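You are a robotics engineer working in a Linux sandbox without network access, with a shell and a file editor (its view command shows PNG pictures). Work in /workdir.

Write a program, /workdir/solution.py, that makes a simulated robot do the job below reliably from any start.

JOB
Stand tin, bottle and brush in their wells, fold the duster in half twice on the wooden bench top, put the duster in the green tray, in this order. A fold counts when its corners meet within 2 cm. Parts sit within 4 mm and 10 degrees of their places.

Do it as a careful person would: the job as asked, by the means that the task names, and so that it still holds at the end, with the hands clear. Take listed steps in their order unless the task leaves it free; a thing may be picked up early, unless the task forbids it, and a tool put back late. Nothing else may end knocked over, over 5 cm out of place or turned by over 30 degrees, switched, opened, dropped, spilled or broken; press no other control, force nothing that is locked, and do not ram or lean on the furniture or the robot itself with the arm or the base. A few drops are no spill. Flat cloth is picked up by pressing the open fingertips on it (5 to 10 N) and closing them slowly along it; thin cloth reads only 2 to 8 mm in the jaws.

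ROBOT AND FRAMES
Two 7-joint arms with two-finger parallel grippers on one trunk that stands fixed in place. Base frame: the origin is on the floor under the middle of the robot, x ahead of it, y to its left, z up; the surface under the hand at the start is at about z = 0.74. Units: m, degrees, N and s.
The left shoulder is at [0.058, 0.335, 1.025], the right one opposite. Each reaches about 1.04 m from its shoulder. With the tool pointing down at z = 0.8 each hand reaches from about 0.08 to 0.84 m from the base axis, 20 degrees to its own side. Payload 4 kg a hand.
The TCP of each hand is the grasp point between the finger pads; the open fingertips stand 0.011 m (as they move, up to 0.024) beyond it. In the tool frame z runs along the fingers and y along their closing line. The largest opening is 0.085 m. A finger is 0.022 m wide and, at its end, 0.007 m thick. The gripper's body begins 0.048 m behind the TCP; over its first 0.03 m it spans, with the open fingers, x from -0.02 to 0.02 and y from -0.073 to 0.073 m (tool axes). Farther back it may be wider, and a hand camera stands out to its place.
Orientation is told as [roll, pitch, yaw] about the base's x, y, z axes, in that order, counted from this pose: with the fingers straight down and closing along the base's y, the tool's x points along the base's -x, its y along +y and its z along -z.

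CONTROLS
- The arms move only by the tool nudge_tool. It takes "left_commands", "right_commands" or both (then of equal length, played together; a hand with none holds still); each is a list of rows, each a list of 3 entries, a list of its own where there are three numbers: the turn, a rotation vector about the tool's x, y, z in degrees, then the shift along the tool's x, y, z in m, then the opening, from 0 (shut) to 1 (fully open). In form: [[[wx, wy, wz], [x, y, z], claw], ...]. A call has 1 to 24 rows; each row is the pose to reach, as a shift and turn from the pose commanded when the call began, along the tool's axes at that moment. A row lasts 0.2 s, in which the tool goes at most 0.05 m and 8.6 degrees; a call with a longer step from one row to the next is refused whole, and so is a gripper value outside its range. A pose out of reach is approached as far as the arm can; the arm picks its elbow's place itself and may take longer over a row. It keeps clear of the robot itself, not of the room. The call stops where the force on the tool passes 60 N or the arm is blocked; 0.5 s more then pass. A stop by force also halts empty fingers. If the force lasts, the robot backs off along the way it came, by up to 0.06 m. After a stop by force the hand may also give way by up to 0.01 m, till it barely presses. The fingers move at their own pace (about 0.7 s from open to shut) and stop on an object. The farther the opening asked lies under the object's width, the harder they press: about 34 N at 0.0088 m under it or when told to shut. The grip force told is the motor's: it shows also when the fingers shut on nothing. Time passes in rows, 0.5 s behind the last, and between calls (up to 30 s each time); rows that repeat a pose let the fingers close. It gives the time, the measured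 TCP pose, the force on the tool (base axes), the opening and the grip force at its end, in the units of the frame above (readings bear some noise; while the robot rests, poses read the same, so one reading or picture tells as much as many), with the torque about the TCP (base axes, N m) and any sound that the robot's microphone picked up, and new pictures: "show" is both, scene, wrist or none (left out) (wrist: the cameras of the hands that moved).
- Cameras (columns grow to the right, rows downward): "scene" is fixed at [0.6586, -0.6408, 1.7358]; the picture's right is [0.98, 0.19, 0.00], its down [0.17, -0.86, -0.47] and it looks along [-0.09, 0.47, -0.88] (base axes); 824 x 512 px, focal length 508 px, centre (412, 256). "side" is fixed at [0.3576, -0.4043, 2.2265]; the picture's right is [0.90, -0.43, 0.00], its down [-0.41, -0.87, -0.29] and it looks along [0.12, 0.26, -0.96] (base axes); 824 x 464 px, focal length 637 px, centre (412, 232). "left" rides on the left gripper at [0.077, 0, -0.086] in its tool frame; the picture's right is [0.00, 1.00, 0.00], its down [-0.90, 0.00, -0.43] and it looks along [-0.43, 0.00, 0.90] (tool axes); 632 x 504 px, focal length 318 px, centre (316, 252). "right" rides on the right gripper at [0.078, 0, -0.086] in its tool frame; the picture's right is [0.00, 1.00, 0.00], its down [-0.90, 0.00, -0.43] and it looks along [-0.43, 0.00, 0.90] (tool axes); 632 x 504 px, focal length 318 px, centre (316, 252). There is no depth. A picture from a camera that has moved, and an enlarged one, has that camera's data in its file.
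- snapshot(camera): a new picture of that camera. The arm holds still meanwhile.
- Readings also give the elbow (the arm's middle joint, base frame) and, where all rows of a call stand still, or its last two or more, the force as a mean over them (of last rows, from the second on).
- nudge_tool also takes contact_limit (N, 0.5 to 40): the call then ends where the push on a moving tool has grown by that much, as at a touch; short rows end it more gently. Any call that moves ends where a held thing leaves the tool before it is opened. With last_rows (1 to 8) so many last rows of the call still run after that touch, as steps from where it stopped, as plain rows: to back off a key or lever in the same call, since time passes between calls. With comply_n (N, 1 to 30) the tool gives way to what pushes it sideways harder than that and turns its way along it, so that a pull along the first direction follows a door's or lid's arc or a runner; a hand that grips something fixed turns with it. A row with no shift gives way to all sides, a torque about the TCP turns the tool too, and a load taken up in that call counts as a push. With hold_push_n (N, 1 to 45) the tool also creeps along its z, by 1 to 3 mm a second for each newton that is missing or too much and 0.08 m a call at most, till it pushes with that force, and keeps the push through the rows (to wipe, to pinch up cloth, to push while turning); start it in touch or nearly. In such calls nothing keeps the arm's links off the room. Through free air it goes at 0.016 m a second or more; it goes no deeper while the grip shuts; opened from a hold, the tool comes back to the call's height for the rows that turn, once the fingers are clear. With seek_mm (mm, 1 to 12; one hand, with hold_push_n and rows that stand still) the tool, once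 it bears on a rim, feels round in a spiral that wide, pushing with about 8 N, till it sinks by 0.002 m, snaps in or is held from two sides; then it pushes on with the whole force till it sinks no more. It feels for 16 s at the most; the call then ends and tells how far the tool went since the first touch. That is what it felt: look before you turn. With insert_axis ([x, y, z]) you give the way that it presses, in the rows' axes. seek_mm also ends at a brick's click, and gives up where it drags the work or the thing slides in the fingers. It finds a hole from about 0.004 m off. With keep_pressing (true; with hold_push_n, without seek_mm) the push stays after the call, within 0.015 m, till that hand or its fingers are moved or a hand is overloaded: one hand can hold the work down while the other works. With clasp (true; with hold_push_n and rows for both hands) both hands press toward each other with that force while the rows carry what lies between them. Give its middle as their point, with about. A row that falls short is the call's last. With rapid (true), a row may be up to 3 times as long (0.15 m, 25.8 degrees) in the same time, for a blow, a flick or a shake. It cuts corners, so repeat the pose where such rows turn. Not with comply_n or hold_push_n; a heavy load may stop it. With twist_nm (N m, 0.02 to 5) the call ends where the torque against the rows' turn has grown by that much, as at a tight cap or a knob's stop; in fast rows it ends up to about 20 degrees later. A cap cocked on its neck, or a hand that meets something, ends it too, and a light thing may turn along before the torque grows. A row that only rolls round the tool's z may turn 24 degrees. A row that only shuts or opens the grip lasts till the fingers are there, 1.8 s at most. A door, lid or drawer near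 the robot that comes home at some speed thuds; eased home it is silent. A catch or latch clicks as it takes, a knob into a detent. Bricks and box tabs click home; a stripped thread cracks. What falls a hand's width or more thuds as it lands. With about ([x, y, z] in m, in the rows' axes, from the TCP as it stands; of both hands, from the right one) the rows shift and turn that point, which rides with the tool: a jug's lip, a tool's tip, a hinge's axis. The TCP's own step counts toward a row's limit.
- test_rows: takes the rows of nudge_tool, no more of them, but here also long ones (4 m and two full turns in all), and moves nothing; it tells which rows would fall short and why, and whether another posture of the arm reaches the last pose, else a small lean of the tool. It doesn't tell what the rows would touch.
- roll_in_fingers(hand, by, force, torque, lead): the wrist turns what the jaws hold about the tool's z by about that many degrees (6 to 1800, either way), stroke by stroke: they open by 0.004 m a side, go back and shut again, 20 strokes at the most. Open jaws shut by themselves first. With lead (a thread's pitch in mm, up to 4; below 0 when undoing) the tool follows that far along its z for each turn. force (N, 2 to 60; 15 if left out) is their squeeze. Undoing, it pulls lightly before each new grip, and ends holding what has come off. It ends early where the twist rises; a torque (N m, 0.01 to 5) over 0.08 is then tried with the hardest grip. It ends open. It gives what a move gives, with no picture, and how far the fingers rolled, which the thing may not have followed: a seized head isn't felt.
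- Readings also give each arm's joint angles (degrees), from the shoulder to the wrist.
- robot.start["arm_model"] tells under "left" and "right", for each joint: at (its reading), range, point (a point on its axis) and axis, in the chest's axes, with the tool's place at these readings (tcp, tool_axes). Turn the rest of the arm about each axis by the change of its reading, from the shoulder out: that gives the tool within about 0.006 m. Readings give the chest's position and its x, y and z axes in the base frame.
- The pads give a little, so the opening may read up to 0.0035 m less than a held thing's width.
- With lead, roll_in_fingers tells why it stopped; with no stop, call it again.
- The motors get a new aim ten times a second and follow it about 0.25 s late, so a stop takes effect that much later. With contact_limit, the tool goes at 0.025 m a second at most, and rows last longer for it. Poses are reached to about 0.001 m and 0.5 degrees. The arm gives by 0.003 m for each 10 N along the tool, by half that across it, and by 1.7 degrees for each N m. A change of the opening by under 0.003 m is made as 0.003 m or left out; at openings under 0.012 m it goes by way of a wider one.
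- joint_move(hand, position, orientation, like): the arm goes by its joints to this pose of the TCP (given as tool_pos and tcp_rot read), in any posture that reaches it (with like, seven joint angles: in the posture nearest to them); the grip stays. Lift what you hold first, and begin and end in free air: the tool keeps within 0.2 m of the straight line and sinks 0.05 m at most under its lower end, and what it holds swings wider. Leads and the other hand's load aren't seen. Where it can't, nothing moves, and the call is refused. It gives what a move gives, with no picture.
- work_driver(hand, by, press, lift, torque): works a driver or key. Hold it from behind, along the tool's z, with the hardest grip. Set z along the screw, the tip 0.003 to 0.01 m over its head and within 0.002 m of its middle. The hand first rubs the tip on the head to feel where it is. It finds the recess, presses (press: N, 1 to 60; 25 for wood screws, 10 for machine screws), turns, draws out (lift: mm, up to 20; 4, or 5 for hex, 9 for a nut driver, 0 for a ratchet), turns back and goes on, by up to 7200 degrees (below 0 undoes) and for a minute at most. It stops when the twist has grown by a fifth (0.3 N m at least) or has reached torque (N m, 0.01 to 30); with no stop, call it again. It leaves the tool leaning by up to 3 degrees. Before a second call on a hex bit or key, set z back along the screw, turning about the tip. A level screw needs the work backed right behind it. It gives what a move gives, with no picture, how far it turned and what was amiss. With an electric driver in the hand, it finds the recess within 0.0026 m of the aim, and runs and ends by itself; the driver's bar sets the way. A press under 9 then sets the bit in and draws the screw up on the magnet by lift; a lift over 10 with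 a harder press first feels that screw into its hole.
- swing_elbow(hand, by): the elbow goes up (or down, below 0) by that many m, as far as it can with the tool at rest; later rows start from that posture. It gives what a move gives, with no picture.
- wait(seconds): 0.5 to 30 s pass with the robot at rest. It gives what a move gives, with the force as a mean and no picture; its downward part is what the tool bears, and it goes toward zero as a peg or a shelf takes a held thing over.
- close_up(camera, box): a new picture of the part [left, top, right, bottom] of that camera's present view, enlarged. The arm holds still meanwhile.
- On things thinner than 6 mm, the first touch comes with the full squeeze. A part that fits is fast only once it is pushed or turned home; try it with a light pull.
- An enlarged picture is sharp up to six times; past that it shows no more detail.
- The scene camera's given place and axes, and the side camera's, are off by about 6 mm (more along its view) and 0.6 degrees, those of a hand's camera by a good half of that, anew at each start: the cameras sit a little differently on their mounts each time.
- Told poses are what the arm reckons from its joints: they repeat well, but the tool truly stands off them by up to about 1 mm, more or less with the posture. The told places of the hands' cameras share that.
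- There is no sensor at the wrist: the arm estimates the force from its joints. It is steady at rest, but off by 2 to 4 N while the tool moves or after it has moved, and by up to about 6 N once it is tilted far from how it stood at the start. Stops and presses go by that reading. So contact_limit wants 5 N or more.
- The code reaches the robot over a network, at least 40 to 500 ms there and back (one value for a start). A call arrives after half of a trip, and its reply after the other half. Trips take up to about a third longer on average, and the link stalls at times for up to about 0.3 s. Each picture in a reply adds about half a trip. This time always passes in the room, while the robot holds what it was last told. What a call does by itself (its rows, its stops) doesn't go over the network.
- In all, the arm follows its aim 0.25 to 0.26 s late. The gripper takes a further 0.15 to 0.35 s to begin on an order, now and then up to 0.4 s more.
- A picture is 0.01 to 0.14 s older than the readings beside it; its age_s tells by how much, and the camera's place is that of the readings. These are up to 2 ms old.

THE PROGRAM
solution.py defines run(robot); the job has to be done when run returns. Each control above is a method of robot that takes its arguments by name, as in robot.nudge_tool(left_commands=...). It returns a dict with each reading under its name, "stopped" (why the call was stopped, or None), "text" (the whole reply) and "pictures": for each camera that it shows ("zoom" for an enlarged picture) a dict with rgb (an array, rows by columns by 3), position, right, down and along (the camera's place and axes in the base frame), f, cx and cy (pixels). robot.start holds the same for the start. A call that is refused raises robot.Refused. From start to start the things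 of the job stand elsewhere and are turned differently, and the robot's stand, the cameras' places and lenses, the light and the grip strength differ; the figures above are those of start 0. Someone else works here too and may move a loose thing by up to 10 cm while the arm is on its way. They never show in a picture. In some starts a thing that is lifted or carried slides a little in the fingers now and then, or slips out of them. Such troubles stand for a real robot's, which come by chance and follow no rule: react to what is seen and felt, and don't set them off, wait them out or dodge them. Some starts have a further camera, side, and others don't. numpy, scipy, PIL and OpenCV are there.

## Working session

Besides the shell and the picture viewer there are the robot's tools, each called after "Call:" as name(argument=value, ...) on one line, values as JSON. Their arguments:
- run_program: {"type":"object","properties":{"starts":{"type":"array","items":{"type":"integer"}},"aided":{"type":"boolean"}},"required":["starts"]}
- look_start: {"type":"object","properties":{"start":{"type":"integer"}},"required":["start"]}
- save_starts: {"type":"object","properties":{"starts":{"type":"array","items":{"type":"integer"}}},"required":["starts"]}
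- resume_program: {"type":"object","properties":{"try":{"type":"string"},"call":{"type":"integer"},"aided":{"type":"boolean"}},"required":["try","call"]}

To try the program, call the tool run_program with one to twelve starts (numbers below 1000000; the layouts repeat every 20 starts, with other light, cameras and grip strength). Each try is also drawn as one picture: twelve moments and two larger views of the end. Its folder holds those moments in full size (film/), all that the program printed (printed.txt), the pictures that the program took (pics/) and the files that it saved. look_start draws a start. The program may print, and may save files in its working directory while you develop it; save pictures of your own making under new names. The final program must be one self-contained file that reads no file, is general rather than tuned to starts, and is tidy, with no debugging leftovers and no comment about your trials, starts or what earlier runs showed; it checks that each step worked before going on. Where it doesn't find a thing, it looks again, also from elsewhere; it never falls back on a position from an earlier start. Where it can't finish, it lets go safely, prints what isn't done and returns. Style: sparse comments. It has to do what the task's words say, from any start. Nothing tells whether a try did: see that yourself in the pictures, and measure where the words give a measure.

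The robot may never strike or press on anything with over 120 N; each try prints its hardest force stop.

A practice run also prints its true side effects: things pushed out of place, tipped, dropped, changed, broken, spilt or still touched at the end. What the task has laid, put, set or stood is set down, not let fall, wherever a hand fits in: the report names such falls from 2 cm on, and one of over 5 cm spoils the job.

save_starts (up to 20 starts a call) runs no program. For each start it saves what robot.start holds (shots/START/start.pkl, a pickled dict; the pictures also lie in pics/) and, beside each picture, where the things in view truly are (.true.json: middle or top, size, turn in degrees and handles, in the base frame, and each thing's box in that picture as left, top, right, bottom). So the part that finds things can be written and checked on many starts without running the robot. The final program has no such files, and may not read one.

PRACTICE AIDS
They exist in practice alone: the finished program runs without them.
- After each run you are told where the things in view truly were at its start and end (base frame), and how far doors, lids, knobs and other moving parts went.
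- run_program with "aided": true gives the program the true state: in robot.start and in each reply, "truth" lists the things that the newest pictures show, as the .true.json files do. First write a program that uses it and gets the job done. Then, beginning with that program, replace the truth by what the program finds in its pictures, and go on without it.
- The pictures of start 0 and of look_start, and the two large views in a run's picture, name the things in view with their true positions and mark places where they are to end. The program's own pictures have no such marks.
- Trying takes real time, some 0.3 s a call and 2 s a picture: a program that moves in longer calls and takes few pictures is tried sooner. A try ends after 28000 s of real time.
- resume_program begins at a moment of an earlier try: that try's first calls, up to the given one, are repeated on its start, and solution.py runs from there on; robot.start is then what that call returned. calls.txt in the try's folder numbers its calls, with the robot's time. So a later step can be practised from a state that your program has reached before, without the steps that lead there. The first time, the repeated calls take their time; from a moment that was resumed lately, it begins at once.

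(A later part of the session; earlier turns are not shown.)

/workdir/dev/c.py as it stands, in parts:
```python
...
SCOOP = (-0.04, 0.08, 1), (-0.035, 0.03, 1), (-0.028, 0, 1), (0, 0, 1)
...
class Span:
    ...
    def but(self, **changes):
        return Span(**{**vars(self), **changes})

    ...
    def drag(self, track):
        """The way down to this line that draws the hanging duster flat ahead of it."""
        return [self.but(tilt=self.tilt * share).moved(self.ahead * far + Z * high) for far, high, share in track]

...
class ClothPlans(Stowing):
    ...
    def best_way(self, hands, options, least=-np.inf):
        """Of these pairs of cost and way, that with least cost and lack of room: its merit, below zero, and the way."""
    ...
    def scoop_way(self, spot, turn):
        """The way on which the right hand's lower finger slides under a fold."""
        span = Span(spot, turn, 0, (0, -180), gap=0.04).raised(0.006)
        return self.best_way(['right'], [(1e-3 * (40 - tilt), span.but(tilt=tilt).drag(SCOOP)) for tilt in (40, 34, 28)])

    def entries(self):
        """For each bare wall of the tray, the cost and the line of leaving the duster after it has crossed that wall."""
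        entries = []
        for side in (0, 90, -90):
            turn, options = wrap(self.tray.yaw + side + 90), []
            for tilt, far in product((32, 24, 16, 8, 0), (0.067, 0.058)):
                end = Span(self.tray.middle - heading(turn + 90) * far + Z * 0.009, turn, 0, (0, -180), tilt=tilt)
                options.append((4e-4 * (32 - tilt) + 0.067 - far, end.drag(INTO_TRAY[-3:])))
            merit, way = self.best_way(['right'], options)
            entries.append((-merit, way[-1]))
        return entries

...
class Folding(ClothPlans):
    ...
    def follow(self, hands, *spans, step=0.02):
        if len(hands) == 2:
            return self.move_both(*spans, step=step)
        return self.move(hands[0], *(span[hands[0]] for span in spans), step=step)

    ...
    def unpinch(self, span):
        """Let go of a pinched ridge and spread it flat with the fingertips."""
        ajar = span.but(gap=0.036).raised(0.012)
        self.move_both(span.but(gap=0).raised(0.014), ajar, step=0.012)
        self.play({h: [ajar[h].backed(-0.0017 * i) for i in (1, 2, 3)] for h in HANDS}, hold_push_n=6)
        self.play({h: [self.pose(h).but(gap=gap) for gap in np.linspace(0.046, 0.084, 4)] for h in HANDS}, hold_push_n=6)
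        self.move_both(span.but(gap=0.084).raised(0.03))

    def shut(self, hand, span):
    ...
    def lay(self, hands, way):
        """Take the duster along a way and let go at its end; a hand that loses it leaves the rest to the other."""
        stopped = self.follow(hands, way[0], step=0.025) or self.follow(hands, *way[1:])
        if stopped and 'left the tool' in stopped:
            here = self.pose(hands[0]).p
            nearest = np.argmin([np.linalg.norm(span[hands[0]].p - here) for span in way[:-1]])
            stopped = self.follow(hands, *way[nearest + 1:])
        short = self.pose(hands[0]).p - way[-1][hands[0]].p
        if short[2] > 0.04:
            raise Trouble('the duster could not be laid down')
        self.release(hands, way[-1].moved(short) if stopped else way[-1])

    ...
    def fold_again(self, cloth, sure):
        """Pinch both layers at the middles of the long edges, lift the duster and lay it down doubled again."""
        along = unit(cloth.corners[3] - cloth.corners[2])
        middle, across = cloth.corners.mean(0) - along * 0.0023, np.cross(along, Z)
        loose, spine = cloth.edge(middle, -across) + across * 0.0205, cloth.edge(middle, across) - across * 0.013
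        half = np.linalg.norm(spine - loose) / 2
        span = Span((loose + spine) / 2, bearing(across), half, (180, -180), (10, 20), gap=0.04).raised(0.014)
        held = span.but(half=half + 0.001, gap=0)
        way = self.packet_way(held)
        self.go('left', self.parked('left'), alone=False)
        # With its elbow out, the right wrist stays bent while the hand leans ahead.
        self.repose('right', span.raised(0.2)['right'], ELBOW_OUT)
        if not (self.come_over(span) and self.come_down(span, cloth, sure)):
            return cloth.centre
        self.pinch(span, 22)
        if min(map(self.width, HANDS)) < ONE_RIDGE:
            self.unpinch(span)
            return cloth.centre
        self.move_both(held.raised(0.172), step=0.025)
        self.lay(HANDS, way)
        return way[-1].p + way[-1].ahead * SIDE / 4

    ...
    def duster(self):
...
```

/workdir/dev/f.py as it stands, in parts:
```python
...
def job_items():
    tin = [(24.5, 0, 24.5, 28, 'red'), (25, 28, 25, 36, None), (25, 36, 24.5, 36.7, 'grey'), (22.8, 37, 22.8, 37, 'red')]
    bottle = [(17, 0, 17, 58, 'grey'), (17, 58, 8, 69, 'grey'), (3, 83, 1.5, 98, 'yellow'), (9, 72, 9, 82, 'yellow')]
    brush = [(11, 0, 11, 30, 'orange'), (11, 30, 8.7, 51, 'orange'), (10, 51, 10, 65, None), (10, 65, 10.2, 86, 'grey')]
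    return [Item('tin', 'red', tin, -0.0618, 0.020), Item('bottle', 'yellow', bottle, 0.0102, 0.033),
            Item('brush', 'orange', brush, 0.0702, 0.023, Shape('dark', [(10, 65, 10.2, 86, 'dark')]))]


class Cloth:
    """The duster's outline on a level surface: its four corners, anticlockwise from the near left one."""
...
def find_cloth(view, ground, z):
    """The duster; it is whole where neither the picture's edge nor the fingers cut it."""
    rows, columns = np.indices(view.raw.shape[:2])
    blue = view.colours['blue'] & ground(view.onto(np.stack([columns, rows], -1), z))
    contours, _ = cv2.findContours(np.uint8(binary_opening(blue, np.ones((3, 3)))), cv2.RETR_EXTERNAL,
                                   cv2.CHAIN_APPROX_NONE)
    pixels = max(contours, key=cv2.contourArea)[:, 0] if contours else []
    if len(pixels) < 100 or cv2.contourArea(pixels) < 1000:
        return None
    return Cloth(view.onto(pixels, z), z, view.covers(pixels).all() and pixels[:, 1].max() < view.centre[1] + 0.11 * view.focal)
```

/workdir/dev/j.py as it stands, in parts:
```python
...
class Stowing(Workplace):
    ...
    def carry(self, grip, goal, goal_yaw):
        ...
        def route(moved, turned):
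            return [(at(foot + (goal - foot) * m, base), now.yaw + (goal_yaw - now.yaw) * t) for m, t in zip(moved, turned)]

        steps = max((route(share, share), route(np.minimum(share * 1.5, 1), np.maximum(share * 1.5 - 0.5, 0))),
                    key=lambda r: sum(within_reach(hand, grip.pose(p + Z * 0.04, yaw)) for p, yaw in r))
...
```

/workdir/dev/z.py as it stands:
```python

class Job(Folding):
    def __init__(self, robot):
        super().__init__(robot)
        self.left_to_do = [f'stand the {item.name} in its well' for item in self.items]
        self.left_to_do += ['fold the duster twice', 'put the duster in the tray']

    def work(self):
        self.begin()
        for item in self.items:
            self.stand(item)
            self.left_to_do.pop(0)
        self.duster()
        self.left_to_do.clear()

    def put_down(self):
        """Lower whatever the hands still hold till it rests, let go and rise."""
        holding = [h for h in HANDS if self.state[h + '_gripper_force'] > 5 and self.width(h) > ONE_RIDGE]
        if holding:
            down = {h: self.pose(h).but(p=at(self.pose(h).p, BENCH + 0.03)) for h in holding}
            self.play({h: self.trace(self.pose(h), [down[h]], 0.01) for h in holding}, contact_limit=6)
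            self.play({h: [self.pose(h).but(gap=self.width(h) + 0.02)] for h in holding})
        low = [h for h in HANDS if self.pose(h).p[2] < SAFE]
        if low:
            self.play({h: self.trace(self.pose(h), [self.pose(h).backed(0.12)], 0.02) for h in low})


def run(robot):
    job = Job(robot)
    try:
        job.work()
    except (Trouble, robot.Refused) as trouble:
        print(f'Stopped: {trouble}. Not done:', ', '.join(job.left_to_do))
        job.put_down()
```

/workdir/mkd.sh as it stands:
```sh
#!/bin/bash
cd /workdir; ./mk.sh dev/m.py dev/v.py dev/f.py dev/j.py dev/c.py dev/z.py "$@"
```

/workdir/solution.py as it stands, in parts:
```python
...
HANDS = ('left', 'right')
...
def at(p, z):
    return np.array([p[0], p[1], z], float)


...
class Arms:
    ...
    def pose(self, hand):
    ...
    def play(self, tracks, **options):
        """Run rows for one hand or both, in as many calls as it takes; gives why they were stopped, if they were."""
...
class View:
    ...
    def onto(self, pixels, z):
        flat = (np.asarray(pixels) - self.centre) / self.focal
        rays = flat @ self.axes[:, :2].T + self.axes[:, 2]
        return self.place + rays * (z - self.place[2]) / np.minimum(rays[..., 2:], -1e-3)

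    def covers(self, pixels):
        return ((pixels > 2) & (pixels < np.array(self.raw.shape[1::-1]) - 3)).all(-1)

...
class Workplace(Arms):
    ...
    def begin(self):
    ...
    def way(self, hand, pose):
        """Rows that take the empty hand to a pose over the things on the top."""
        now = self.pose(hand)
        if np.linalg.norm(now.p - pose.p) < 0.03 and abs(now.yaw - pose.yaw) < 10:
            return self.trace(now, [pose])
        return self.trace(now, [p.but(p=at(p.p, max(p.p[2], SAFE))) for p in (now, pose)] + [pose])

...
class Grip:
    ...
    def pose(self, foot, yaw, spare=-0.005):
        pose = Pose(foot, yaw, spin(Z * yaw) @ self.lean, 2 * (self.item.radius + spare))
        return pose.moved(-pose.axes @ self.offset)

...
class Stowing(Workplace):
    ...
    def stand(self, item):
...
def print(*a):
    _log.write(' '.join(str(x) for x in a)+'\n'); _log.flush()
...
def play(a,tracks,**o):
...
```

```bash
cd /workdir; python3 - <<'E'
import re
p='dev/c.py'; s=open(p).read()
s=s.replace("""        \"\"\"Take the duster along a way and let go at its end; a hand that loses it leaves the rest to the other.\"\"\"
        stopped = self.follow(hands, way[0], step=0.025) or self.follow(hands, *way[1:])
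        if stopped and 'left the tool' in stopped:
            here = self.pose(hands[0]).p
            nearest = np.argmin([np.linalg.norm(span[hands[0]].p - here) for span in way[:-1]])
            stopped = self.follow(hands, *way[nearest + 1:])
""","""        \"\"\"Take the duster along a way and let go at its end; after a stop it goes on once more, and slowly.\"\"\"
        stopped = self.follow(hands, way[0], step=0.025) or self.follow(hands, *way[1:])
        if stopped:
            here = self.pose(hands[0]).p
            nearest = np.argmin([np.linalg.norm(span[hands[0]].p - here) for span in way[:-1]])
            stopped = self.follow(hands, *way[nearest + 1:], step=0.012)
""")
s=s.replace("along * 0.0023","along * 0.001")
open(p,'w').write(s)
p='dev/z.py'; s=open(p).read()
a=s.index('class Job'); b=s.index('    def put_down')
s=s[:a]+'''class Job(Folding):
    def work(self):
        self.begin()
        for item in self.items:
            self.stand(item)
        self.duster()

    def left_to_do(self):
        steps = [f'stand the {item.name} in its well' for item in self.items if item not in self.seated]
        if not (self.cloth and self.cloth.folds == 2):
            steps.append('fold the duster twice')
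        return steps + ['put the duster in the tray']

'''+s[b:]
s=s.replace("', '.join(job.left_to_do))","', '.join(job.left_to_do()))")
open(p,'w').write(s)
E
./mkd.sh; awk 'length>120{print FILENAME": "FNR": "length}' solution.py; wc solution.py; grep -n '#' solution.py
```

```text
solution.py: 504: 121
solution.py: 562: 128
solution.py: 856: 124
solution.py: 1118: 121
solution.py: 1121: 121
solution.py: 1205: 121
 1336  7962 66167 solution.py
178:        # The duster's sheen dulls and reddens what stands on it.
1020:# Ways down to a line: distance ahead of it, height over it, share of the final tilt.
1257:        # With its elbow out, the right wrist stays bent while the hand leans ahead.
```

```bash
cd /workdir; python3 - <<'E'
def rep(p,a,b):
    s=open(p).read(); assert s.count(a)==1,(p,a); open(p,'w').write(s.replace(a,b))
rep('dev/f.py',"""    tin = [(24.5, 0, 24.5, 28, 'red'), (25, 28, 25, 36, None), (25, 36, 24.5, 36.7, 'grey'), (22.8, 37, 22.8, 37, 'red')]
""","""    tin = [(24.5, 0, 24.5, 28, 'red'), (25, 28, 25, 36, None), (25, 36, 24.5, 36.7, 'grey'),
           (22.8, 37, 22.8, 37, 'red')]
""")
rep('dev/f.py',"""    return Cloth(view.onto(pixels, z), z, view.covers(pixels).all() and pixels[:, 1].max() < view.centre[1] + 0.11 * view.focal)
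""","""    whole = view.covers(pixels).all() and pixels[:, 1].max() < view.centre[1] + 0.11 * view.focal
    return Cloth(view.onto(pixels, z), z, whole)
""")
rep('dev/j.py',"""            return [(at(foot + (goal - foot) * m, base), now.yaw + (goal_yaw - now.yaw) * t) for m, t in zip(moved, turned)]
""","""            return [(at(foot + (goal - foot) * m, base), now.yaw + (goal_yaw - now.yaw) * t)
                    for m, t in zip(moved, turned)]
""")
rep('dev/c.py',"""        return self.best_way(['right'], [(1e-3 * (40 - tilt), span.but(tilt=tilt).drag(SCOOP)) for tilt in (40, 34, 28)])
""","""        ways = [(1e-3 * (40 - tilt), span.but(tilt=tilt).drag(SCOOP)) for tilt in (40, 34, 28)]
        return self.best_way(['right'], ways)
""")
rep('dev/c.py',"""        \"\"\"For each bare wall of the tray, the cost and the line of leaving the duster after it has crossed that wall.\"\"\"
""","""        \"\"\"For each bare wall of the tray: the cost of bringing the duster over it, and the line where it is left.\"\"\"
""")
rep('dev/c.py',"""        self.play({h: [self.pose(h).but(gap=gap) for gap in np.linspace(0.046, 0.084, 4)] for h in HANDS}, hold_push_n=6)
""","""        self.play({h: [self.pose(h).but(gap=gap) for gap in np.linspace(0.046, 0.084, 4)] for h in HANDS},
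                  hold_push_n=6)
""")
E
./mkd.sh; awk 'length>120{print FILENAME": "FNR": "length}' solution.py; python3 - <<'E'
import ast,re
s=open('/workdir/solution.py').read(); t=ast.parse(s)
names=[n.name for n in ast.walk(t) if isinstance(n,(ast.FunctionDef,ast.ClassDef))]
names+=[x.id for n in t.body if isinstance(n,ast.Assign) for tg in n.targets for x in ast.walk(tg) if isinstance(x,ast.Name)]
names+=[a.asname or a.name for n in t.body if isinstance(n,(ast.Import,ast.ImportFrom)) for a in n.names]
print([n for n in names if len(re.findall(r'\b'+n+r'\b',s))<2])
E
cp solution.py v/final_a.py
```

```text
['__getitem__']
```

Call:
run_program(starts=[500,501,502,503,504,505,506,507,508,509,510,511], aided=false)

```text
start 500: the program ran to its end; ended at 217 s after 136 calls; force stops 0; side effects: none; picture: runs/056_start500/film.png
truly, at the start (base frame, m): green tray middle [0.648, -0.282, 0.752], turned 2.0 degrees; polish tin middle [0.59, 0.267, 0.758], turned 67.0 degrees; oil bottle middle [0.762, 0.12, 0.789], turned -82.0 degrees; track brush middle [0.734, 0.186, 0.783], turned 8.0 degrees; duster middle [0.59, 0.01, 0.742], its own corners [[0.415, 0.15, 0.741], [0.448, -0.161, 0.741], [0.765, -0.126, 0.742], [0.729, 0.17, 0.741]], 98% lying open; wooden bench top top [0.612, -0.075, 0.74], turned 90.0 degrees; green tray top [0.608, -0.283, 0.744], turned 2.0 degrees; guide block middle [0.595, 0.405, 0.751], turned -90.0 degrees; guide block middle [0.665, 0.405, 0.751], turned -90.0 degrees; sash stile middle [0.665, 0.48, 0.8], turned -180.0 degrees; sash roller middle [0.57, 0.49, 0.758], turned -90.0 degrees
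truly, at the end (base frame, m): green tray middle [0.648, -0.285, 0.752], turned 2.0 degrees; polish tin middle [0.753, -0.344, 0.762], turned 67.0 degrees; oil bottle middle [0.75, -0.272, 0.793], turned -77.0 degrees; track brush middle [0.748, -0.212, 0.787], turned -78.0 degrees; duster middle [0.605, -0.283, 0.748], its own corners [[0.526, -0.209, 0.75], [0.527, -0.212, 0.745], [0.532, -0.205, 0.746], [0.535, -0.206, 0.749]], 25% lying open; wooden bench top top [0.612, -0.075, 0.74], turned 90.0 degrees; green tray top [0.608, -0.286, 0.744], turned 2.0 degrees; dust seal middle [0.49, 0.575, 0.752], turned -90.0 degrees; sash roller middle [0.57, 0.575, 0.758], turned -90.0 degrees; sash roller middle [0.57, 0.49, 0.758], turned -90.0 degrees; guide block middle [0.595, 0.405, 0.751], turned -90.0 degrees; sash stile middle [0.665, 0.565, 0.8], turned -180.0 degrees; sash stile middle [0.665, 0.48, 0.8], turned -180.0 degrees; guide block middle [0.665, 0.405, 0.751], turned -90.0 degrees; rivet carton middle [0.61, -0.56, 0.748], turned 0.0 degrees; roller carton middle [0.475, -0.56, 0.75], turned 0.0 degrees

start 501: the program ran to its end; ended at 233 s after 138 calls; force stops 0; side effects: none; picture: runs/056_start501/film.png
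truly, at the start (base frame, m): green tray middle [0.468, -0.291, 0.752], turned -12.0 degrees; polish tin middle [0.59, 0.321, 0.758], turned 74.0 degrees; oil bottle middle [0.46, 0.262, 0.789], turned 43.0 degrees; track brush middle [0.657, 0.092, 0.783], turned 143.0 degrees; duster middle [0.44, 0.06, 0.742], its own corners [[0.265, 0.199, 0.741], [0.298, -0.111, 0.741], [0.615, -0.076, 0.742], [0.579, 0.22, 0.741]], 98% lying open; wooden bench top top [0.462, -0.025, 0.74], turned 90.0 degrees; green tray top [0.429, -0.283, 0.744], turned -12.0 degrees; guide block middle [0.515, 0.455, 0.751], turned -90.0 degrees; guide block middle [0.445, 0.455, 0.751], turned -90.0 degrees; rivet carton middle [0.46, -0.51, 0.748], turned 0.0 degrees; sash stile middle [0.515, 0.53, 0.8], turned -180.0 degrees; roller carton middle [0.325, -0.51, 0.75], turned 0.0 degrees
truly, at the end (base frame, m): green tray middle [0.469, -0.292, 0.752], turned -12.0 degrees; polish tin middle [0.556, -0.372, 0.762], turned 78.0 degrees; oil bottle middle [0.571, -0.303, 0.793], turned 40.0 degrees; track brush middle [0.583, -0.245, 0.787], turned 71.0 degrees; duster middle [0.424, -0.279, 0.747], its own corners [[0.36, -0.191, 0.75], [0.365, -0.193, 0.745], [0.368, -0.188, 0.746], [0.37, -0.188, 0.749]], 27% lying open; wooden bench top top [0.462, -0.025, 0.74], turned 90.0 degrees; green tray top [0.429, -0.283, 0.744], turned -12.0 degrees; dust seal middle [0.34, 0.625, 0.752], turned -90.0 degrees; sash roller middle [0.42, 0.54, 0.758], turned -90.0 degrees; sash roller middle [0.42, 0.625, 0.758], turned -90.0 degrees; sash stile middle [0.515, 0.53, 0.8], turned -180.0 degrees; sash stile middle [0.515, 0.615, 0.8], turned -180.0 degrees; guide block middle [0.445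, 0.455, 0.751], turned -90.0 degrees; guide block middle [0.515, 0.455, 0.751], turned -90.0 degrees; roller rail middle [0.305, 0.825, 0.762], turned -90.0 degrees; roller carton middle [0.325, -0.51, 0.75], turned 0.0 degrees
truly, parts that move: brown card box inner wall turns from 90 (shut) to 0 (open) degrees: -0 at the start, -0 to -0 on the way, -0 at the end

start 502: the program ran to its end; ended at 208 s after 132 calls; force stops 0; side effects: none; picture: runs/056_start502/film.png
truly, at the start (base frame, m): green tray middle [0.455, -0.293, 0.752], turned 175.0 degrees; polish tin middle [0.625, 0.127, 0.758], turned 172.0 degrees; oil bottle middle [0.592, 0.285, 0.789], turned 160.0 degrees; track brush middle [0.447, 0.225, 0.783], turned -116.0 degrees; duster middle [0.44, 0.01, 0.742], its own corners [[0.265, 0.149, 0.741], [0.298, -0.161, 0.741], [0.615, -0.126, 0.742], [0.579, 0.17, 0.741]], 98% lying open; wooden bench top top [0.462, -0.075, 0.74], turned 90.0 degrees; green tray top [0.495, -0.296, 0.744], turned 175.0 degrees; guide block middle [0.515, 0.405, 0.751], turned -90.0 degrees; guide block middle [0.445, 0.405, 0.751], turned -90.0 degrees; sash stile middle [0.515, 0.48, 0.8], turned -180.0 degrees; sash roller middle [0.42, 0.49, 0.758], turned -90.0 degrees; rivet carton middle [0.46, -0.56, 0.748], turned 0.0 degrees
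truly, at the end (base frame, m): green tray middle [0.455, -0.292, 0.752], turned 175.0 degrees; polish tin middle [0.36, -0.22, 0.762], turned -136.0 degrees; oil bottle middle [0.353, -0.293, 0.793], turned -162.0 degrees; track brush middle [0.347, -0.352, 0.787], turned -115.0 degrees; duster middle [0.492, -0.29, 0.747], its own corners [[0.423, -0.209, 0.75], [0.418, -0.214, 0.745], [0.42, -0.208, 0.746], [0.43, -0.208, 0.749]], 27% lying open; wooden bench top top [0.462, -0.075, 0.74], turned 90.0 degrees; green tray top [0.495, -0.296, 0.744], turned 175.0 degrees; dust seal middle [0.34, 0.575, 0.752], turned -90.0 degrees; sash roller middle [0.42, 0.575, 0.758], turned -90.0 degrees; sash roller middle [0.42, 0.49, 0.758], turned -90.0 degrees; sash stile middle [0.515, 0.565, 0.8], turned -180.0 degrees; sash stile middle [0.515, 0.48, 0.8], turned -180.0 degrees; guide block middle [0.445, 0.405, 0.751], turned -90.0 degrees; roller rail middle [0.305, 0.775, 0.762], turned -90.0 degrees; guide block middle [0.515, 0.405, 0.751], turned -90.0 degrees; rivet carton middle [0.46, -0.56, 0.748], turned 0.0 degrees
truly, parts that move: brown card box inner wall turns from 90 (shut) to 0 (open) degrees: -0 at the start, -0 to -0 on the way, -0 at the end; brown card box wall top turns from 90 (shut) to 0 (open) degrees: -0 at the start, -0 to -0 on the way, -0 at the end; brown card box right front ear turns from 90 (shut) to 0 (open) degrees: -0 at the start, -0 to -0 on the way, -0 at the end; brown card box front wall turns from 90 (shut) to 0 (open) degrees: -0 at the start, -0 to -0 on the way, -0 at the end; brown card box left front ear turns from 90 (shut) to 0 (open) degrees: -0 at the start, -0 to -0 on the way, -0 at the end; brown card box right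 side turns from 90 (shut) to 0 (open) degrees: 0 at the start, 0 to 0 on the way, 0 at the end

start 503: the program ran to its end; ended at 335 s after 184 calls; force stops 0; side effects: none; picture: runs/056_start503/film.png
truly, at the start (base frame, m): green tray middle [0.577, -0.295, 0.752], turned -12.0 degrees; polish tin middle [0.646, 0.282, 0.758], turned -115.0 degrees; oil bottle middle [0.731, 0.179, 0.789], turned 66.0 degrees; track brush middle [0.555, 0.29, 0.783], turned -34.0 degrees; duster middle [0.511, 0.077, 0.742], its own corners [[0.344, 0.225, 0.741], [0.361, -0.087, 0.741], [0.679, -0.067, 0.742], [0.658, 0.23, 0.741]], 98% lying open; wooden bench top top [0.562, -0.025, 0.74], turned 90.0 degrees; green tray top [0.538, -0.286, 0.744], turned -12.0 degrees; roller carton middle [0.425, -0.51, 0.75], turned 0.0 degrees; rivet carton middle [0.56, -0.51, 0.748], turned 0.0 degrees; guide block middle [0.545, 0.455, 0.751], turned -90.0 degrees
truly, at the end (base frame, m): green tray middle [0.577, -0.29, 0.752], turned -12.0 degrees; polish tin middle [0.665, -0.37, 0.762], turned -162.0 degrees; oil bottle middle [0.679, -0.3, 0.793], turned 63.0 degrees; track brush middle [0.691, -0.242, 0.787], turned -146.0 degrees; duster middle [0.534, -0.277, 0.747], its own corners [[0.469, -0.19, 0.75], [0.473, -0.192, 0.745], [0.478, -0.186, 0.747], [0.482, -0.187, 0.749]], 27% lying open; wooden bench top top [0.562, -0.025, 0.74], turned 90.0 degrees; green tray top [0.538, -0.282, 0.744], turned -12.0 degrees; dust seal middle [0.44, 0.625, 0.752], turned -90.0 degrees; sash roller middle [0.52, 0.54, 0.758], turned -90.0 degrees; sash roller middle [0.52, 0.625, 0.758], turned -90.0 degrees; guide block middle [0.545,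 0.455, 0.751], turned -90.0 degrees; sash stile middle [0.615, 0.53, 0.8], turned -180.0 degrees; sash stile middle [0.615, 0.615, 0.8], turned -180.0 degrees; roller rail middle [0.405, 0.825, 0.762], turned -90.0 degrees; guide block middle [0.615, 0.455, 0.751], turned -90.0 degrees; roller carton middle [0.425, -0.51, 0.75], turned 0.0 degrees
truly, parts that move: brown card box right front ear turns from 90 (shut) to 0 (open) degrees: -0 at the start, -0 to -0 on the way, -0 at the end; brown card box inner wall turns from 90 (shut) to 0 (open) degrees: -0 at the start, -0 to -0 on the way, -0 at the end; brown card box front wall turns from 90 (shut) to 0 (open) degrees: -0 at the start, -0 to -0 on the way, -0 at the end; brown card box right side turns from 90 (shut) to 0 (open) degrees: 0 at the start, 0 to 0 on the way, 0 at the end; brown card box left front ear turns from 90 (shut) to 0 (open) degrees: -0 at the start, -0 to -0 on the way, -0 at the end; brown card box left side turns from 90 (shut) to 0 (open) degrees: 0 at the start, 0 to 0 on the way, 0 at the end; brown card box wall top turns from 90 (shut) to 0 (open) degrees: -0 at the start, -0 to -0 on the way, -0 at the end

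start 504: the program ran to its end; ended at 269 s after 131 calls; force stops 0; side effects: none; picture: runs/056_start504/film.png
truly, at the start (base frame, m): green tray middle [0.568, -0.292, 0.752], turned -13.0 degrees; polish tin middle [0.636, 0.297, 0.758], turned 44.0 degrees; oil bottle middle [0.748, 0.117, 0.789], turned 124.0 degrees; track brush middle [0.395, 0.236, 0.783], turned -50.0 degrees; duster middle [0.54, 0.06, 0.742], its own corners [[0.365, 0.199, 0.741], [0.398, -0.111, 0.741], [0.715, -0.076, 0.742], [0.679, 0.22, 0.741]], 98% lying open; wooden bench top top [0.562, -0.025, 0.74], turned 90.0 degrees; green tray top [0.529, -0.283, 0.744], turned -13.0 degrees; roller carton middle [0.425, -0.51, 0.75], turned 0.0 degrees; rivet carton middle [0.56, -0.51, 0.748], turned 0.0 degrees; guide block middle [0.545, 0.455, 0.751], turned -90.0 degrees; guide block middle [0.615, 0.455, 0.751], turned -90.0 degrees; sash stile middle [0.615, 0.53, 0.8], turned -180.0 degrees
truly, at the end (base frame, m): green tray middle [0.567, -0.292, 0.752], turned -13.0 degrees; polish tin middle [0.652, -0.374, 0.762], turned 42.0 degrees; oil bottle middle [0.669, -0.304, 0.793], turned 124.0 degrees; track brush middle [0.682, -0.247, 0.787], turned -52.0 degrees; duster middle [0.523, -0.278, 0.747], its own corners [[0.458, -0.192, 0.75], [0.462, -0.192, 0.745], [0.464, -0.189, 0.746], [0.467, -0.189, 0.749]], 27% lying open; wooden bench top top [0.562, -0.025, 0.74], turned 90.0 degrees; green tray top [0.528, -0.283, 0.744], turned -13.0 degrees; guide block middle [0.545, 0.455, 0.751], turned -90.0 degrees; guide block middle [0.615, 0.455, 0.751], turned -90.0 degrees; roller carton middle [0.425, -0.51, 0.75], turned 0.0 degrees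; rivet carton middle [0.56, -0.51, 0.748], turned 0.0 degrees
truly, parts that move: brown card box inner wall turns from 90 (shut) to 0 (open) degrees: -0 at the start, -0 to -0 on the way, -0 at the end; brown card box wall top turns from 90 (shut) to 0 (open) degrees: -0 at the start, -0 to -0 on the way, -0 at the end; brown card box left front ear turns from 90 (shut) to 0 (open) degrees: -0 at the start, -0 to -0 on the way, -0 at the end; brown card box front wall turns from 90 (shut) to 0 (open) degrees: -0 at the start, -0 to -0 on the way, -0 at the end

start 505: the program ran to its end; ended at 360 s after 168 calls; force stops 0; side effects: none; picture: runs/056_start505/film.png
truly, at the start (base frame, m): green tray middle [0.556, -0.174, 0.752], turned -87.0 degrees; polish tin middle [0.538, 0.387, 0.759], turned 87.0 degrees; oil bottle middle [0.659, 0.427, 0.789], turned 164.0 degrees; track brush middle [0.648, 0.346, 0.783], turned -78.0 degrees; duster middle [0.447, 0.208, 0.742], its own corners [[0.263, 0.335, 0.741], [0.317, 0.027, 0.741], [0.631, 0.085, 0.742], [0.577, 0.377, 0.741]], 98% lying open; wooden bench top top [0.461, 0.075, 0.74], turned 90.0 degrees; green tray top [0.554, -0.134, 0.744], turned -87.0 degrees; guide block middle [0.515, 0.555, 0.751], turned -90.0 degrees; sash stile middle [0.515, 0.63, 0.8], turned -180.0 degrees; guide block middle [0.445, 0.555, 0.751], turned -90.0 degrees; sash roller middle [0.42, 0.64, 0.758], turned -90.0 degrees; sash stile middle [0.515, 0.715, 0.8], turned -180.0 degrees; sash roller middle [0.42, 0.725, 0.758], turned -90.0 degrees; rivet carton middle [0.46, -0.41, 0.748], turned 0.0 degrees
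truly, at the end (base frame, m): green tray middle [0.556, -0.174, 0.752], turned -87.0 degrees; polish tin middle [0.5, -0.278, 0.762], turned 87.0 degrees; oil bottle middle [0.571, -0.276, 0.793], turned 164.0 degrees; track brush middle [0.63, -0.272, 0.787], turned 138.0 degrees; duster middle [0.549, -0.124, 0.747], its own corners [[0.466, -0.053, 0.75], [0.468, -0.06, 0.745], [0.468, -0.054, 0.747], [0.471, -0.053, 0.748]], 26% lying open; wooden bench top top [0.461, 0.075, 0.74], turned 90.0 degrees; green tray top [0.554, -0.134, 0.744], turned -87.0 degrees; guide block middle [0.445, 0.555, 0.751], turned -90.0 degrees; sash roller middle [0.42, 0.64, 0.758], turned -90.0 degrees; sash stile middle [0.515, 0.63, 0.8], turned -180.0 degrees; dust seal middle [0.34, 0.725, 0.752], turned -90.0 degrees; guide block middle [0.515, 0.555, 0.751], turned -90.0 degrees; sash roller middle [0.42, 0.725, 0.758], turned -90.0 degrees; sash stile middle [0.515, 0.715, 0.8], turned -180.0 degrees; rivet carton middle [0.46, -0.41, 0.748], turned 0.0 degrees; roller rail middle [0.305, 0.925, 0.762], turned -90.0 degrees
truly, parts that move: brown card box inner wall turns from 90 (shut) to 0 (open) degrees: -0 at the start, -0 to -0 on the way, -0 at the end; brown card box wall top turns from 90 (shut) to 0 (open) degrees: -0 at the start, -0 to -0 on the way, -0 at the end; brown card box left front ear turns from 90 (shut) to 0 (open) degrees: -0 at the start, -0 to -0 on the way, -0 at the end; brown card box front wall turns from 90 (shut) to 0 (open) degrees: -0 at the start, -0 to -0 on the way, -0 at the end; brown card box right front ear turns from 90 (shut) to 0 (open) degrees: -0 at the start, -0 to -0 on the way, -0 at the end; brown card box right side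 turns from 90 (shut) to 0 (open) degrees: 0 at the start, 0 to 0 on the way, 0 at the end

start 506: the program ran to its end; ended at 205 s after 100 calls; force stops 0; side effects: none; picture: runs/056_start506/film.png
truly, at the start (base frame, m): green tray middle [0.604, -0.267, 0.752], turned 81.0 degrees; polish tin middle [0.722, 0.235, 0.758], turned 105.0 degrees; oil bottle middle [0.44, 0.272, 0.789], turned -83.0 degrees; track brush middle [0.608, 0.289, 0.783], turned 14.0 degrees; duster middle [0.54, 0.06, 0.742], its own corners [[0.365, 0.199, 0.741], [0.398, -0.111, 0.741], [0.715, -0.076, 0.742], [0.68, 0.219, 0.741]], 98% lying open; wooden bench top top [0.561, -0.025, 0.74], turned 90.0 degrees; green tray top [0.598, -0.306, 0.744], turned 81.0 degrees; guide block middle [0.545, 0.455, 0.751], turned -90.0 degrees; guide block middle [0.615, 0.455, 0.751], turned -90.0 degrees; sash stile middle [0.615, 0.53, 0.8], turned -180.0 degrees; sash roller middle [0.52, 0.54, 0.758], turned -90.0 degrees; rivet carton middle [0.56, -0.51, 0.748], turned 0.0 degrees; roller carton middle [0.425, -0.51, 0.75], turned 0.0 degrees
truly, at the end (base frame, m): green tray middle [0.604, -0.266, 0.752], turned 81.0 degrees; polish tin middle [0.538, -0.233, 0.769], turned -15.0 degrees; oil bottle middle [0.44, 0.272, 0.789], turned -83.0 degrees; track brush middle [0.608, 0.289, 0.783], turned 14.0 degrees; duster middle [0.54, 0.06, 0.742], its own corners [[0.365, 0.199, 0.741], [0.398, -0.111, 0.741], [0.715, -0.076, 0.742], [0.68, 0.219, 0.741]], 98% lying open; wooden bench top top [0.561, -0.025, 0.74], turned 90.0 degrees; green tray top [0.598, -0.306, 0.744], turned 81.0 degrees; roller carton middle [0.425, -0.51, 0.75],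 turned 0.0 degrees; rivet carton middle [0.56, -0.51, 0.748], turned 0.0 degrees; brown card box inner wall middle [0.515, -0.621, 0.741], turned to -0.0 degrees (shut 90.0, open 0.0); dust seal middle [0.44, 0.625, 0.752], turned -90.0 degrees; brown card box wall top middle [0.515, -0.65, 0.741], turned to -0.0 degrees (shut 90.0, open 0.0); sash roller middle [0.52, 0.54, 0.758], turned -90.0 degrees; sash roller middle [0.52, 0.625, 0.758], turned -90.0 degrees; brown card box front wall middle [0.515, -0.68, 0.741], turned to -0.0 degrees (shut 90.0, open 0.0); brown card box right front ear middle [0.402, -0.681, 0.741], turned to -0.0 degrees (shut 90.0, open 0.0)
truly, parts that move: brown card box inner wall turns from 90 (shut) to 0 (open) degrees: -0 at the start, -0 to -0 on the way, -0 at the end; brown card box wall top turns from 90 (shut) to 0 (open) degrees: -0 at the start, -0 to -0 on the way, -0 at the end; brown card box front wall turns from 90 (shut) to 0 (open) degrees: -0 at the start, -0 to -0 on the way, -0 at the end; brown card box right front ear turns from 90 (shut) to 0 (open) degrees: -0 at the start, -0 to -0 on the way, -0 at the end
Stopped: the tin does not stand in its well. Not done: stand the tin in its well, stand the bottle in its well, stand the brush in its well, fold the duster twice, put the duster in the tray

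start 507: the program ran to its end; ended at 228 s after 131 calls; force stops 0; side effects: none; picture: runs/056_start507/film.png
truly, at the start (base frame, m): green tray middle [0.504, -0.207, 0.752], turned 28.0 degrees; polish tin middle [0.669, 0.391, 0.758], turned -16.0 degrees; oil bottle middle [0.511, 0.345, 0.789], turned 26.0 degrees; track brush middle [0.587, 0.393, 0.783], turned -108.0 degrees; duster middle [0.49, 0.16, 0.742], its own corners [[0.315, 0.299, 0.741], [0.348, -0.011, 0.741], [0.665, 0.024, 0.742], [0.629, 0.32, 0.741]], 98% lying open; wooden bench top top [0.511, 0.075, 0.74], turned 90.0 degrees; green tray top [0.469, -0.226, 0.744], turned 28.0 degrees; guide block middle [0.495, 0.555, 0.751], turned -90.0 degrees; guide block middle [0.565, 0.555, 0.751], turned -90.0 degrees; sash stile middle [0.565, 0.63, 0.8], turned -180.0 degrees; roller carton middle [0.375, -0.41, 0.75], turned 0.0 degrees; rivet carton middle [0.51, -0.41, 0.748], turned 0.0 degrees
truly, at the end (base frame, m): green tray middle [0.506, -0.208, 0.752], turned 28.0 degrees; polish tin middle [0.625, -0.214, 0.762], turned -16.0 degrees; oil bottle middle [0.59, -0.15, 0.793], turned 29.0 degrees; track brush middle [0.563, -0.097, 0.787], turned -145.0 degrees; duster middle [0.469, -0.222, 0.747], its own corners [[0.366, -0.187, 0.75], [0.369, -0.192, 0.745], [0.368, -0.186, 0.746], [0.371, -0.184, 0.749]], 27% lying open; wooden bench top top [0.511, 0.075, 0.74], turned 90.0 degrees; green tray top [0.47, -0.227, 0.744], turned 28.0 degrees; sash roller middle [0.47, 0.64, 0.758], turned -90.0 degrees; guide block middle [0.495, 0.555, 0.751], turned -90.0 degrees; dust seal middle [0.39, 0.725, 0.752], turned -90.0 degrees; sash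 stile middle [0.565, 0.63, 0.8], turned -180.0 degrees; sash roller middle [0.47, 0.725, 0.758], turned -90.0 degrees; guide block middle [0.565, 0.555, 0.751], turned -90.0 degrees; sash stile middle [0.565, 0.715, 0.8], turned -180.0 degrees; roller carton middle [0.375, -0.41, 0.75], turned 0.0 degrees; rivet carton middle [0.51, -0.41, 0.748], turned 0.0 degrees
truly, parts that move: brown card box right front ear turns from 90 (shut) to 0 (open) degrees: -0 at the start, -0 to -0 on the way, -0 at the end; brown card box wall top turns from 90 (shut) to 0 (open) degrees: -0 at the start, -0 to -0 on the way, -0 at the end; brown card box front wall turns from 90 (shut) to 0 (open) degrees: -0 at the start, -0 to -0 on the way, -0 at the end; brown card box inner wall turns from 90 (shut) to 0 (open) degrees: -0 at the start, -0 to -0 on the way, -0 at the end; brown card box right side turns from 90 (shut) to 0 (open) degrees: 0 at the start, 0 to 0 on the way, 0 at the end; brown card box left front ear turns from 90 (shut) to 0 (open) degrees: -0 at the start, -0 to -0 on the way, -0 at the end

start 508: the program ran to its end; ended at 250 s after 129 calls; force stops 0; side effects: none; picture: runs/056_start508/film.png
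truly, at the start (base frame, m): green tray middle [0.442, -0.254, 0.752], turned 33.0 degrees; polish tin middle [0.623, 0.298, 0.758], turned -136.0 degrees; oil bottle middle [0.293, 0.291, 0.789], turned 13.0 degrees; track brush middle [0.432, 0.289, 0.783], turned -174.0 degrees; duster middle [0.44, 0.11, 0.742], its own corners [[0.265, 0.249, 0.741], [0.298, -0.061, 0.741], [0.615, -0.026, 0.742], [0.579, 0.27, 0.741]], 98% lying open; wooden bench top top [0.461, 0.025, 0.74], turned 90.0 degrees; green tray top [0.408, -0.276, 0.744], turned 33.0 degrees; guide block middle [0.445, 0.505, 0.751], turned -90.0 degrees; guide block middle [0.515, 0.505, 0.751], turned -90.0 degrees; sash stile middle [0.515, 0.58, 0.8], turned -180.0 degrees; rivet carton middle [0.46, -0.46, 0.748], turned 0.0 degrees; sash roller middle [0.42, 0.59, 0.758], turned -90.0 degrees
truly, at the end (base frame, m): green tray middle [0.441, -0.258, 0.752], turned 34.0 degrees; polish tin middle [0.56, -0.253, 0.762], turned -135.0 degrees; oil bottle middle [0.521, -0.193, 0.793], turned 21.0 degrees; track brush middle [0.487, -0.143, 0.787], turned -127.0 degrees; duster middle [0.403, -0.279, 0.747], its own corners [[0.297, -0.253, 0.75], [0.302, -0.258, 0.745], [0.3, -0.251, 0.746], [0.302, -0.249, 0.748]], 27% lying open; wooden bench top top [0.461, 0.025, 0.74], turned 90.0 degrees; green tray top [0.408, -0.28, 0.744], turned 34.0 degrees; sash roller middle [0.42, 0.59, 0.758], turned -90.0 degrees; sash stile middle [0.515, 0.58, 0.8], turned -180.0 degrees; guide block middle [0.445, 0.505, 0.751], turned -90.0 degrees; dust seal middle [0.34, 0.675, 0.752], turned -90.0 degrees; sash roller middle [0.42, 0.675, 0.758], turned -90.0 degrees; sash stile middle [0.515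, 0.665, 0.8], turned -180.0 degrees; guide block middle [0.515, 0.505, 0.751], turned -90.0 degrees; roller carton middle [0.325, -0.46, 0.75], turned 0.0 degrees; rivet carton middle [0.46, -0.46, 0.748], turned 0.0 degrees
truly, parts that move: brown card box right front ear turns from 90 (shut) to 0 (open) degrees: -0 at the start, -0 to -0 on the way, -0 at the end; brown card box inner wall turns from 90 (shut) to 0 (open) degrees: -0 at the start, -0 to -0 on the way, -0 at the end; brown card box front wall turns from 90 (shut) to 0 (open) degrees: -0 at the start, -0 to -0 on the way, -0 at the end; brown card box right side turns from 90 (shut) to 0 (open) degrees: 0 at the start, 0 to 0 on the way, 0 at the end; brown card box left front ear turns from 90 (shut) to 0 (open) degrees: -0 at the start, -0 to -0 on the way, -0 at the end; brown card box left side turns from 90 (shut) to 0 (open) degrees: 0 at the start, 0 to 0 on the way, 0 at the end

start 509: the program ran to its end; ended at 262 s after 151 calls; force stops 0; side effects: none; picture: runs/056_start509/film.png
truly, at the start (base frame, m): green tray middle [0.503, -0.374, 0.752], turned 17.0 degrees; polish tin middle [0.578, 0.279, 0.758], turned -29.0 degrees; oil bottle middle [0.584, 0.155, 0.789], turned -88.0 degrees; track brush middle [0.673, 0.169, 0.783], turned -168.0 degrees; duster middle [0.49, -0.04, 0.742], its own corners [[0.315, 0.099, 0.741], [0.348, -0.211, 0.741], [0.665, -0.176, 0.742], [0.629, 0.12, 0.741]], 98% lying open; wooden bench top top [0.512, -0.125, 0.74], turned 90.0 degrees; green tray top [0.465, -0.386, 0.744], turned 17.0 degrees; guide block middle [0.495, 0.355, 0.751], turned -90.0 degrees; guide block middle [0.565, 0.355, 0.751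], turned -90.0 degrees; sash stile middle [0.565, 0.43, 0.8], turned -180.0 degrees
truly, at the end (base frame, m): green tray middle [0.501, -0.374, 0.752], turned 18.0 degrees; polish tin middle [0.617, -0.401, 0.762], turned -25.0 degrees; oil bottle middle [0.595, -0.333, 0.793], turned -83.0 degrees; track brush middle [0.577, -0.276, 0.787], turned 86.0 degrees; duster middle [0.462, -0.382, 0.747], its own corners [[0.368, -0.325, 0.75], [0.372, -0.329, 0.745], [0.371, -0.324, 0.746], [0.375, -0.323, 0.749]], 27% lying open; wooden bench top top [0.512, -0.125, 0.74], turned 90.0 degrees; green tray top [0.463, -0.386, 0.744], turned 18.0 degrees; dust seal middle [0.39, 0.525, 0.752], turned -90.0 degrees; sash roller middle [0.47, 0.525, 0.758], turned -90.0 degrees; roller rail middle [0.355, 0.725, 0.762], turned -90.0 degrees; sash roller middle [0.47, 0.44, 0.758], turned -90.0 degrees; sash stile middle [0.565, 0.515, 0.8], turned -180.0 degrees; sash stile middle [0.565, 0.43, 0.8], turned -180.0 degrees; guide block middle [0.495, 0.355, 0.751], turned -90.0 degrees; guide block middle [0.565, 0.355, 0.751], turned -90.0 degrees; roller carton middle [0.375, -0.61, 0.75], turned 0.0 degrees
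truly, parts that move: brown card box inner wall turns from 90 (shut) to 0 (open) degrees: -0 at the start, -0 to -0 on the way, -0 at the end; brown card box right front ear turns from 90 (shut) to 0 (open) degrees: -0 at the start, -0 to -0 on the way, -0 at the end; brown card box wall top turns from 90 (shut) to 0 (open) degrees: -0 at the start, -0 to -0 on the way, -0 at the end; brown card box front wall turns from 90 (shut) to 0 (open) degrees: -0 at the start, -0 to -0 on the way, -0 at the end

start 510: the program ran to its end; ended at 268 s after 156 calls; force stops 0; side effects: none; picture: runs/056_start510/film.png
truly, at the start (base frame, m): green tray middle [0.505, -0.244, 0.752], turned -115.0 degrees; polish tin middle [0.597, 0.314, 0.758], turned -12.0 degrees; oil bottle middle [0.414, 0.282, 0.789], turned 178.0 degrees; track brush middle [0.536, 0.379, 0.783], turned -32.0 degrees; duster middle [0.49, 0.11, 0.742], its own corners [[0.315, 0.249, 0.741], [0.348, -0.061, 0.741], [0.665, -0.026, 0.742], [0.629, 0.27, 0.741]], 98% lying open; wooden bench top top [0.511, 0.025, 0.74], turned 90.0 degrees; green tray top [0.522, -0.208, 0.744], turned -115.0 degrees; guide block middle [0.495, 0.505, 0.751], turned -90.0 degrees; guide block middle [0.565, 0.505, 0.751], turned -90.0 degrees; sash stile middle [0.565, 0.58, 0.8], turned -180.0 degrees; sash roller middle [0.47, 0.59, 0.758], turned -90.0 degrees
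truly, at the end (base frame, m): green tray middle [0.505, -0.242, 0.752], turned -115.0 degrees; polish tin middle [0.405, -0.308, 0.762], turned 2.0 degrees; oil bottle middle [0.47, -0.338, 0.793], turned 146.0 degrees; track brush middle [0.525, -0.364, 0.787], turned -42.0 degrees; duster middle [0.519, -0.204, 0.747], its own corners [[0.415, -0.235, 0.75], [0.42, -0.236, 0.745], [0.416, -0.232, 0.746], [0.417, -0.229, 0.749]], 27% lying open; wooden bench top top [0.511, 0.025, 0.74], turned 90.0 degrees; green tray top [0.522, -0.206, 0.744], turned -115.0 degrees; dust seal middle [0.39, 0.675, 0.752], turned -90.0 degrees; sash roller middle [0.47, 0.59, 0.758], turned -90.0 degrees; guide block middle [0.495, 0.505, 0.751], turned -90.0 degrees; sash stile middle [0.565, 0.58, 0.8], turned -180.0 degrees; sash stile middle [0.565, 0.665, 0.8], turned -180.0 degrees; guide block middle [0.565, 0.505, 0.751], turned -90.0 degrees; roller rail middle [0.355, 0.875, 0.762], turned -90.0 degrees; rivet carton middle [0.51, -0.46, 0.748], turned 0.0 degrees; roller carton middle [0.375, -0.46, 0.75], turned 0.0 degrees
truly, parts that move: brown card box inner wall turns from 90 (shut) to 0 (open) degrees: -0 at the start, -0 to -0 on the way, -0 at the end; brown card box wall top turns from 90 (shut) to 0 (open) degrees: -0 at the start, -0 to -0 on the way, -0 at the end; brown card box right front ear turns from 90 (shut) to 0 (open) degrees: -0 at the start, -0 to -0 on the way, -0 at the end; brown card box front wall turns from 90 (shut) to 0 (open) degrees: -0 at the start, -0 to -0 on the way, -0 at the end; brown card box right side turns from 90 (shut) to 0 (open) degrees: 0 at the start, 0 to 0 on the way, 0 at the end

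start 511: the program ran to its end; ended at 262 s after 148 calls; force stops 0; side effects: none; picture: runs/056_start511/film.png
truly, at the start (base frame, m): green tray middle [0.593, -0.261, 0.752], turned -25.0 degrees; polish tin middle [0.736, 0.301, 0.758], turned -75.0 degrees; oil bottle middle [0.497, 0.343, 0.789], turned 33.0 degrees; track brush middle [0.658, 0.37, 0.783], turned -75.0 degrees; duster middle [0.54, 0.11, 0.742], its own corners [[0.365, 0.249, 0.741], [0.398, -0.061, 0.741], [0.715, -0.026, 0.742], [0.679, 0.27, 0.741]], 98% lying open; wooden bench top top [0.561, 0.025, 0.74], turned 90.0 degrees; green tray top [0.556, -0.244, 0.744], turned -25.0 degrees; guide block middle [0.545, 0.505, 0.751], turned -90.0 degrees; guide block middle [0.615, 0.505, 0.751], turned -90.0 degrees; rivet carton middle [0.56, -0.46, 0.748], turned 0.0 degrees; roller carton middle [0.425, -0.46, 0.75], turned 0.0 degrees; sash stile middle [0.615, 0.58, 0.8], turned -180.0 degrees
truly, at the end (base frame, m): green tray middle [0.592, -0.26, 0.752], turned -25.0 degrees; polish tin middle [0.658, -0.358, 0.762], turned -90.0 degrees; oil bottle middle [0.688, -0.293, 0.793], turned 29.0 degrees; track brush middle [0.713, -0.239, 0.787], turned 164.0 degrees; duster middle [0.554, -0.24, 0.747], its own corners [[0.515, -0.139, 0.75], [0.517, -0.143, 0.745], [0.522, -0.137, 0.746], [0.526, -0.139, 0.749]], 27% lying open; wooden bench top top [0.561, 0.025, 0.74], turned 90.0 degrees; green tray top [0.555, -0.243, 0.744], turned -25.0 degrees; dust seal middle [0.44, 0.675, 0.752], turned -90.0 degrees; sash roller middle [0.52, 0.59, 0.758], turned -90.0 degrees; guide block middle [0.545, 0.505, 0.751], turned -90.0 degrees; sash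 roller middle [0.52, 0.675, 0.758], turned -90.0 degrees; sash stile middle [0.615, 0.58, 0.8], turned -180.0 degrees; sash stile middle [0.615, 0.665, 0.8], turned -180.0 degrees; guide block middle [0.615, 0.505, 0.751], turned -90.0 degrees; rivet carton middle [0.56, -0.46, 0.748], turned 0.0 degrees; roller rail middle [0.405, 0.875, 0.762], turned -90.0 degrees
truly, parts that move: brown card box inner wall turns from 90 (shut) to 0 (open) degrees: -0 at the start, -0 to -0 on the way, -0 at the end; brown card box wall top turns from 90 (shut) to 0 (open) degrees: -0 at the start, -0 to -0 on the way, -0 at the end; brown card box left front ear turns from 90 (shut) to 0 (open) degrees: -0 at the start, -0 to -0 on the way, -0 at the end; brown card box front wall turns from 90 (shut) to 0 (open) degrees: -0 at the start, -0 to -0 on the way, -0 at the end; brown card box right front ear turns from 90 (shut) to 0 (open) degrees: -0 at the start, -0 to -0 on the way, -0 at the end; brown card box right side turns from 90 (shut) to 0 (open) degrees: 0 at the start, 0 to 0 on the way, 0 at the end
```

```bash
cd /workdir; ls runs/056_start506/pics | tr '\n' ' '; cat runs/056_start506/calls.txt | awk '{printf "%s:%s:%s ", $1,$2,substr($4,1,4)}'
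```

```text
000_left.json 000_left.png 000_right.json 000_right.png 000_scene.json 000_scene.png 000_side.json 000_side.png 004_left.json 004_left.png 005_right.json 005_right.png 008_right.json 008_right.png 010_right.json 010_right.png 025_right.json 025_right.png 027_right.json 027_right.png 037_right.json 037_right.png 040_right.json 040_right.png 043_right.json 043_right.png 047_right.json 047_right.png 050_right.json 050_right.png 052_right.json 052_right.png 056_right.json 056_right.png 059_right.json 059_right.png 061_right.json 061_right.png 065_right.json 065_right.png 068_right.json 068_right.png 070_right.json 070_right.png 074_right.json 074_right.png 077_right.json 077_right.png 079_right.json 079_right.png 083_right.json 083_right.png 086_right.json 086_right.png 088_right.json 088_right.png 092_right.json 092_right.png 094_right.json 094_right.png 098_right.json 098_right.png 102_right.json 102_right.png 104_right.json 104_right.png 107_right.json 107_right.png 110_right.json 110_right.png 113_right.json 113_right.png 115_right.json 115_right.png 119_right.json 119_right.png 121_right.json 121_right.png 123_right.json 123_right.png 1:5.6:nudg 2:6.8:nudg 3:7.0:snap 4:7.4:snap 5:14.4:nudg 6:14.6:snap 7:16.0:nudg 8:16.2:snap 9:18.7:nudg 10:22.0:nudg 11:23.4:nudg 12:24.6:nudg 13:26.4:nudg 14:28.3:nudg 15:29.6:nudg 16:30.8:nudg 17:32.1:nudg 18:33.3:nudg 19:34.2:nudg 20:34.4:snap 21:36.6:nudg 22:36.9:snap 23:39.0:nudg 24:40.8:nudg 25:41.9:nudg 26:42.8:nudg 27:44.7:nudg 28:46.0:nudg 29:47.2:nudg 30:47.4:snap 31:51.6:nudg 32:51.8:snap 33:57.8:nudg 34:58.0:snap 35:60.4:nudg 36:64.2:nudg 37:64.5:snap 38:69.4:nudg 39:69.6:snap 40:72.3:nudg 41:72.5:snap 42:75.0:nudg 43:79.5:nudg 44:79.8:snap 45:84.7:nudg 46:84.9:snap 47:87.1:nudg 48:87.3:snap 49:90.0:nudg 50:94.6:nudg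 51:94.9:snap 52:100.6:nudg 53:100.8:snap 54:103.6:nudg 55:103.8:snap 56:106.4:nudg 57:110.9:nudg 58:111.2:snap 59:116.4:nudg 60:116.6:snap 61:119.7:nudg 62:119.9:snap 63:122.8:nudg 64:127.4:nudg 65:127.6:snap 66:132.8:nudg 67:133.0:snap 68:135.3:nudg 69:135.5:snap 70:137.8:nudg 71:142.4:nudg 72:142.6:snap 73:147.5:nudg 74:147.7:snap 75:150.1:nudg 76:153.1:nudg 77:153.3:snap 78:156.3:nudg 79:159.9:nudg 80:160.1:snap 81:165.0:nudg 82:165.2:snap 83:168.4:nudg 84:168.7:snap 85:171.1:nudg 86:175.6:nudg 87:175.8:snap 88:181.1:nudg 89:181.4:snap 90:183.9:nudg 91:184.2:snap 92:186.3:nudg 93:190.8:nudg 94:191.0:snap 95:196.2:nudg 96:196.5:snap 97:200.1:nudg 98:200.3:snap 99:202.6:nudg 100:204.7:nudg 
```

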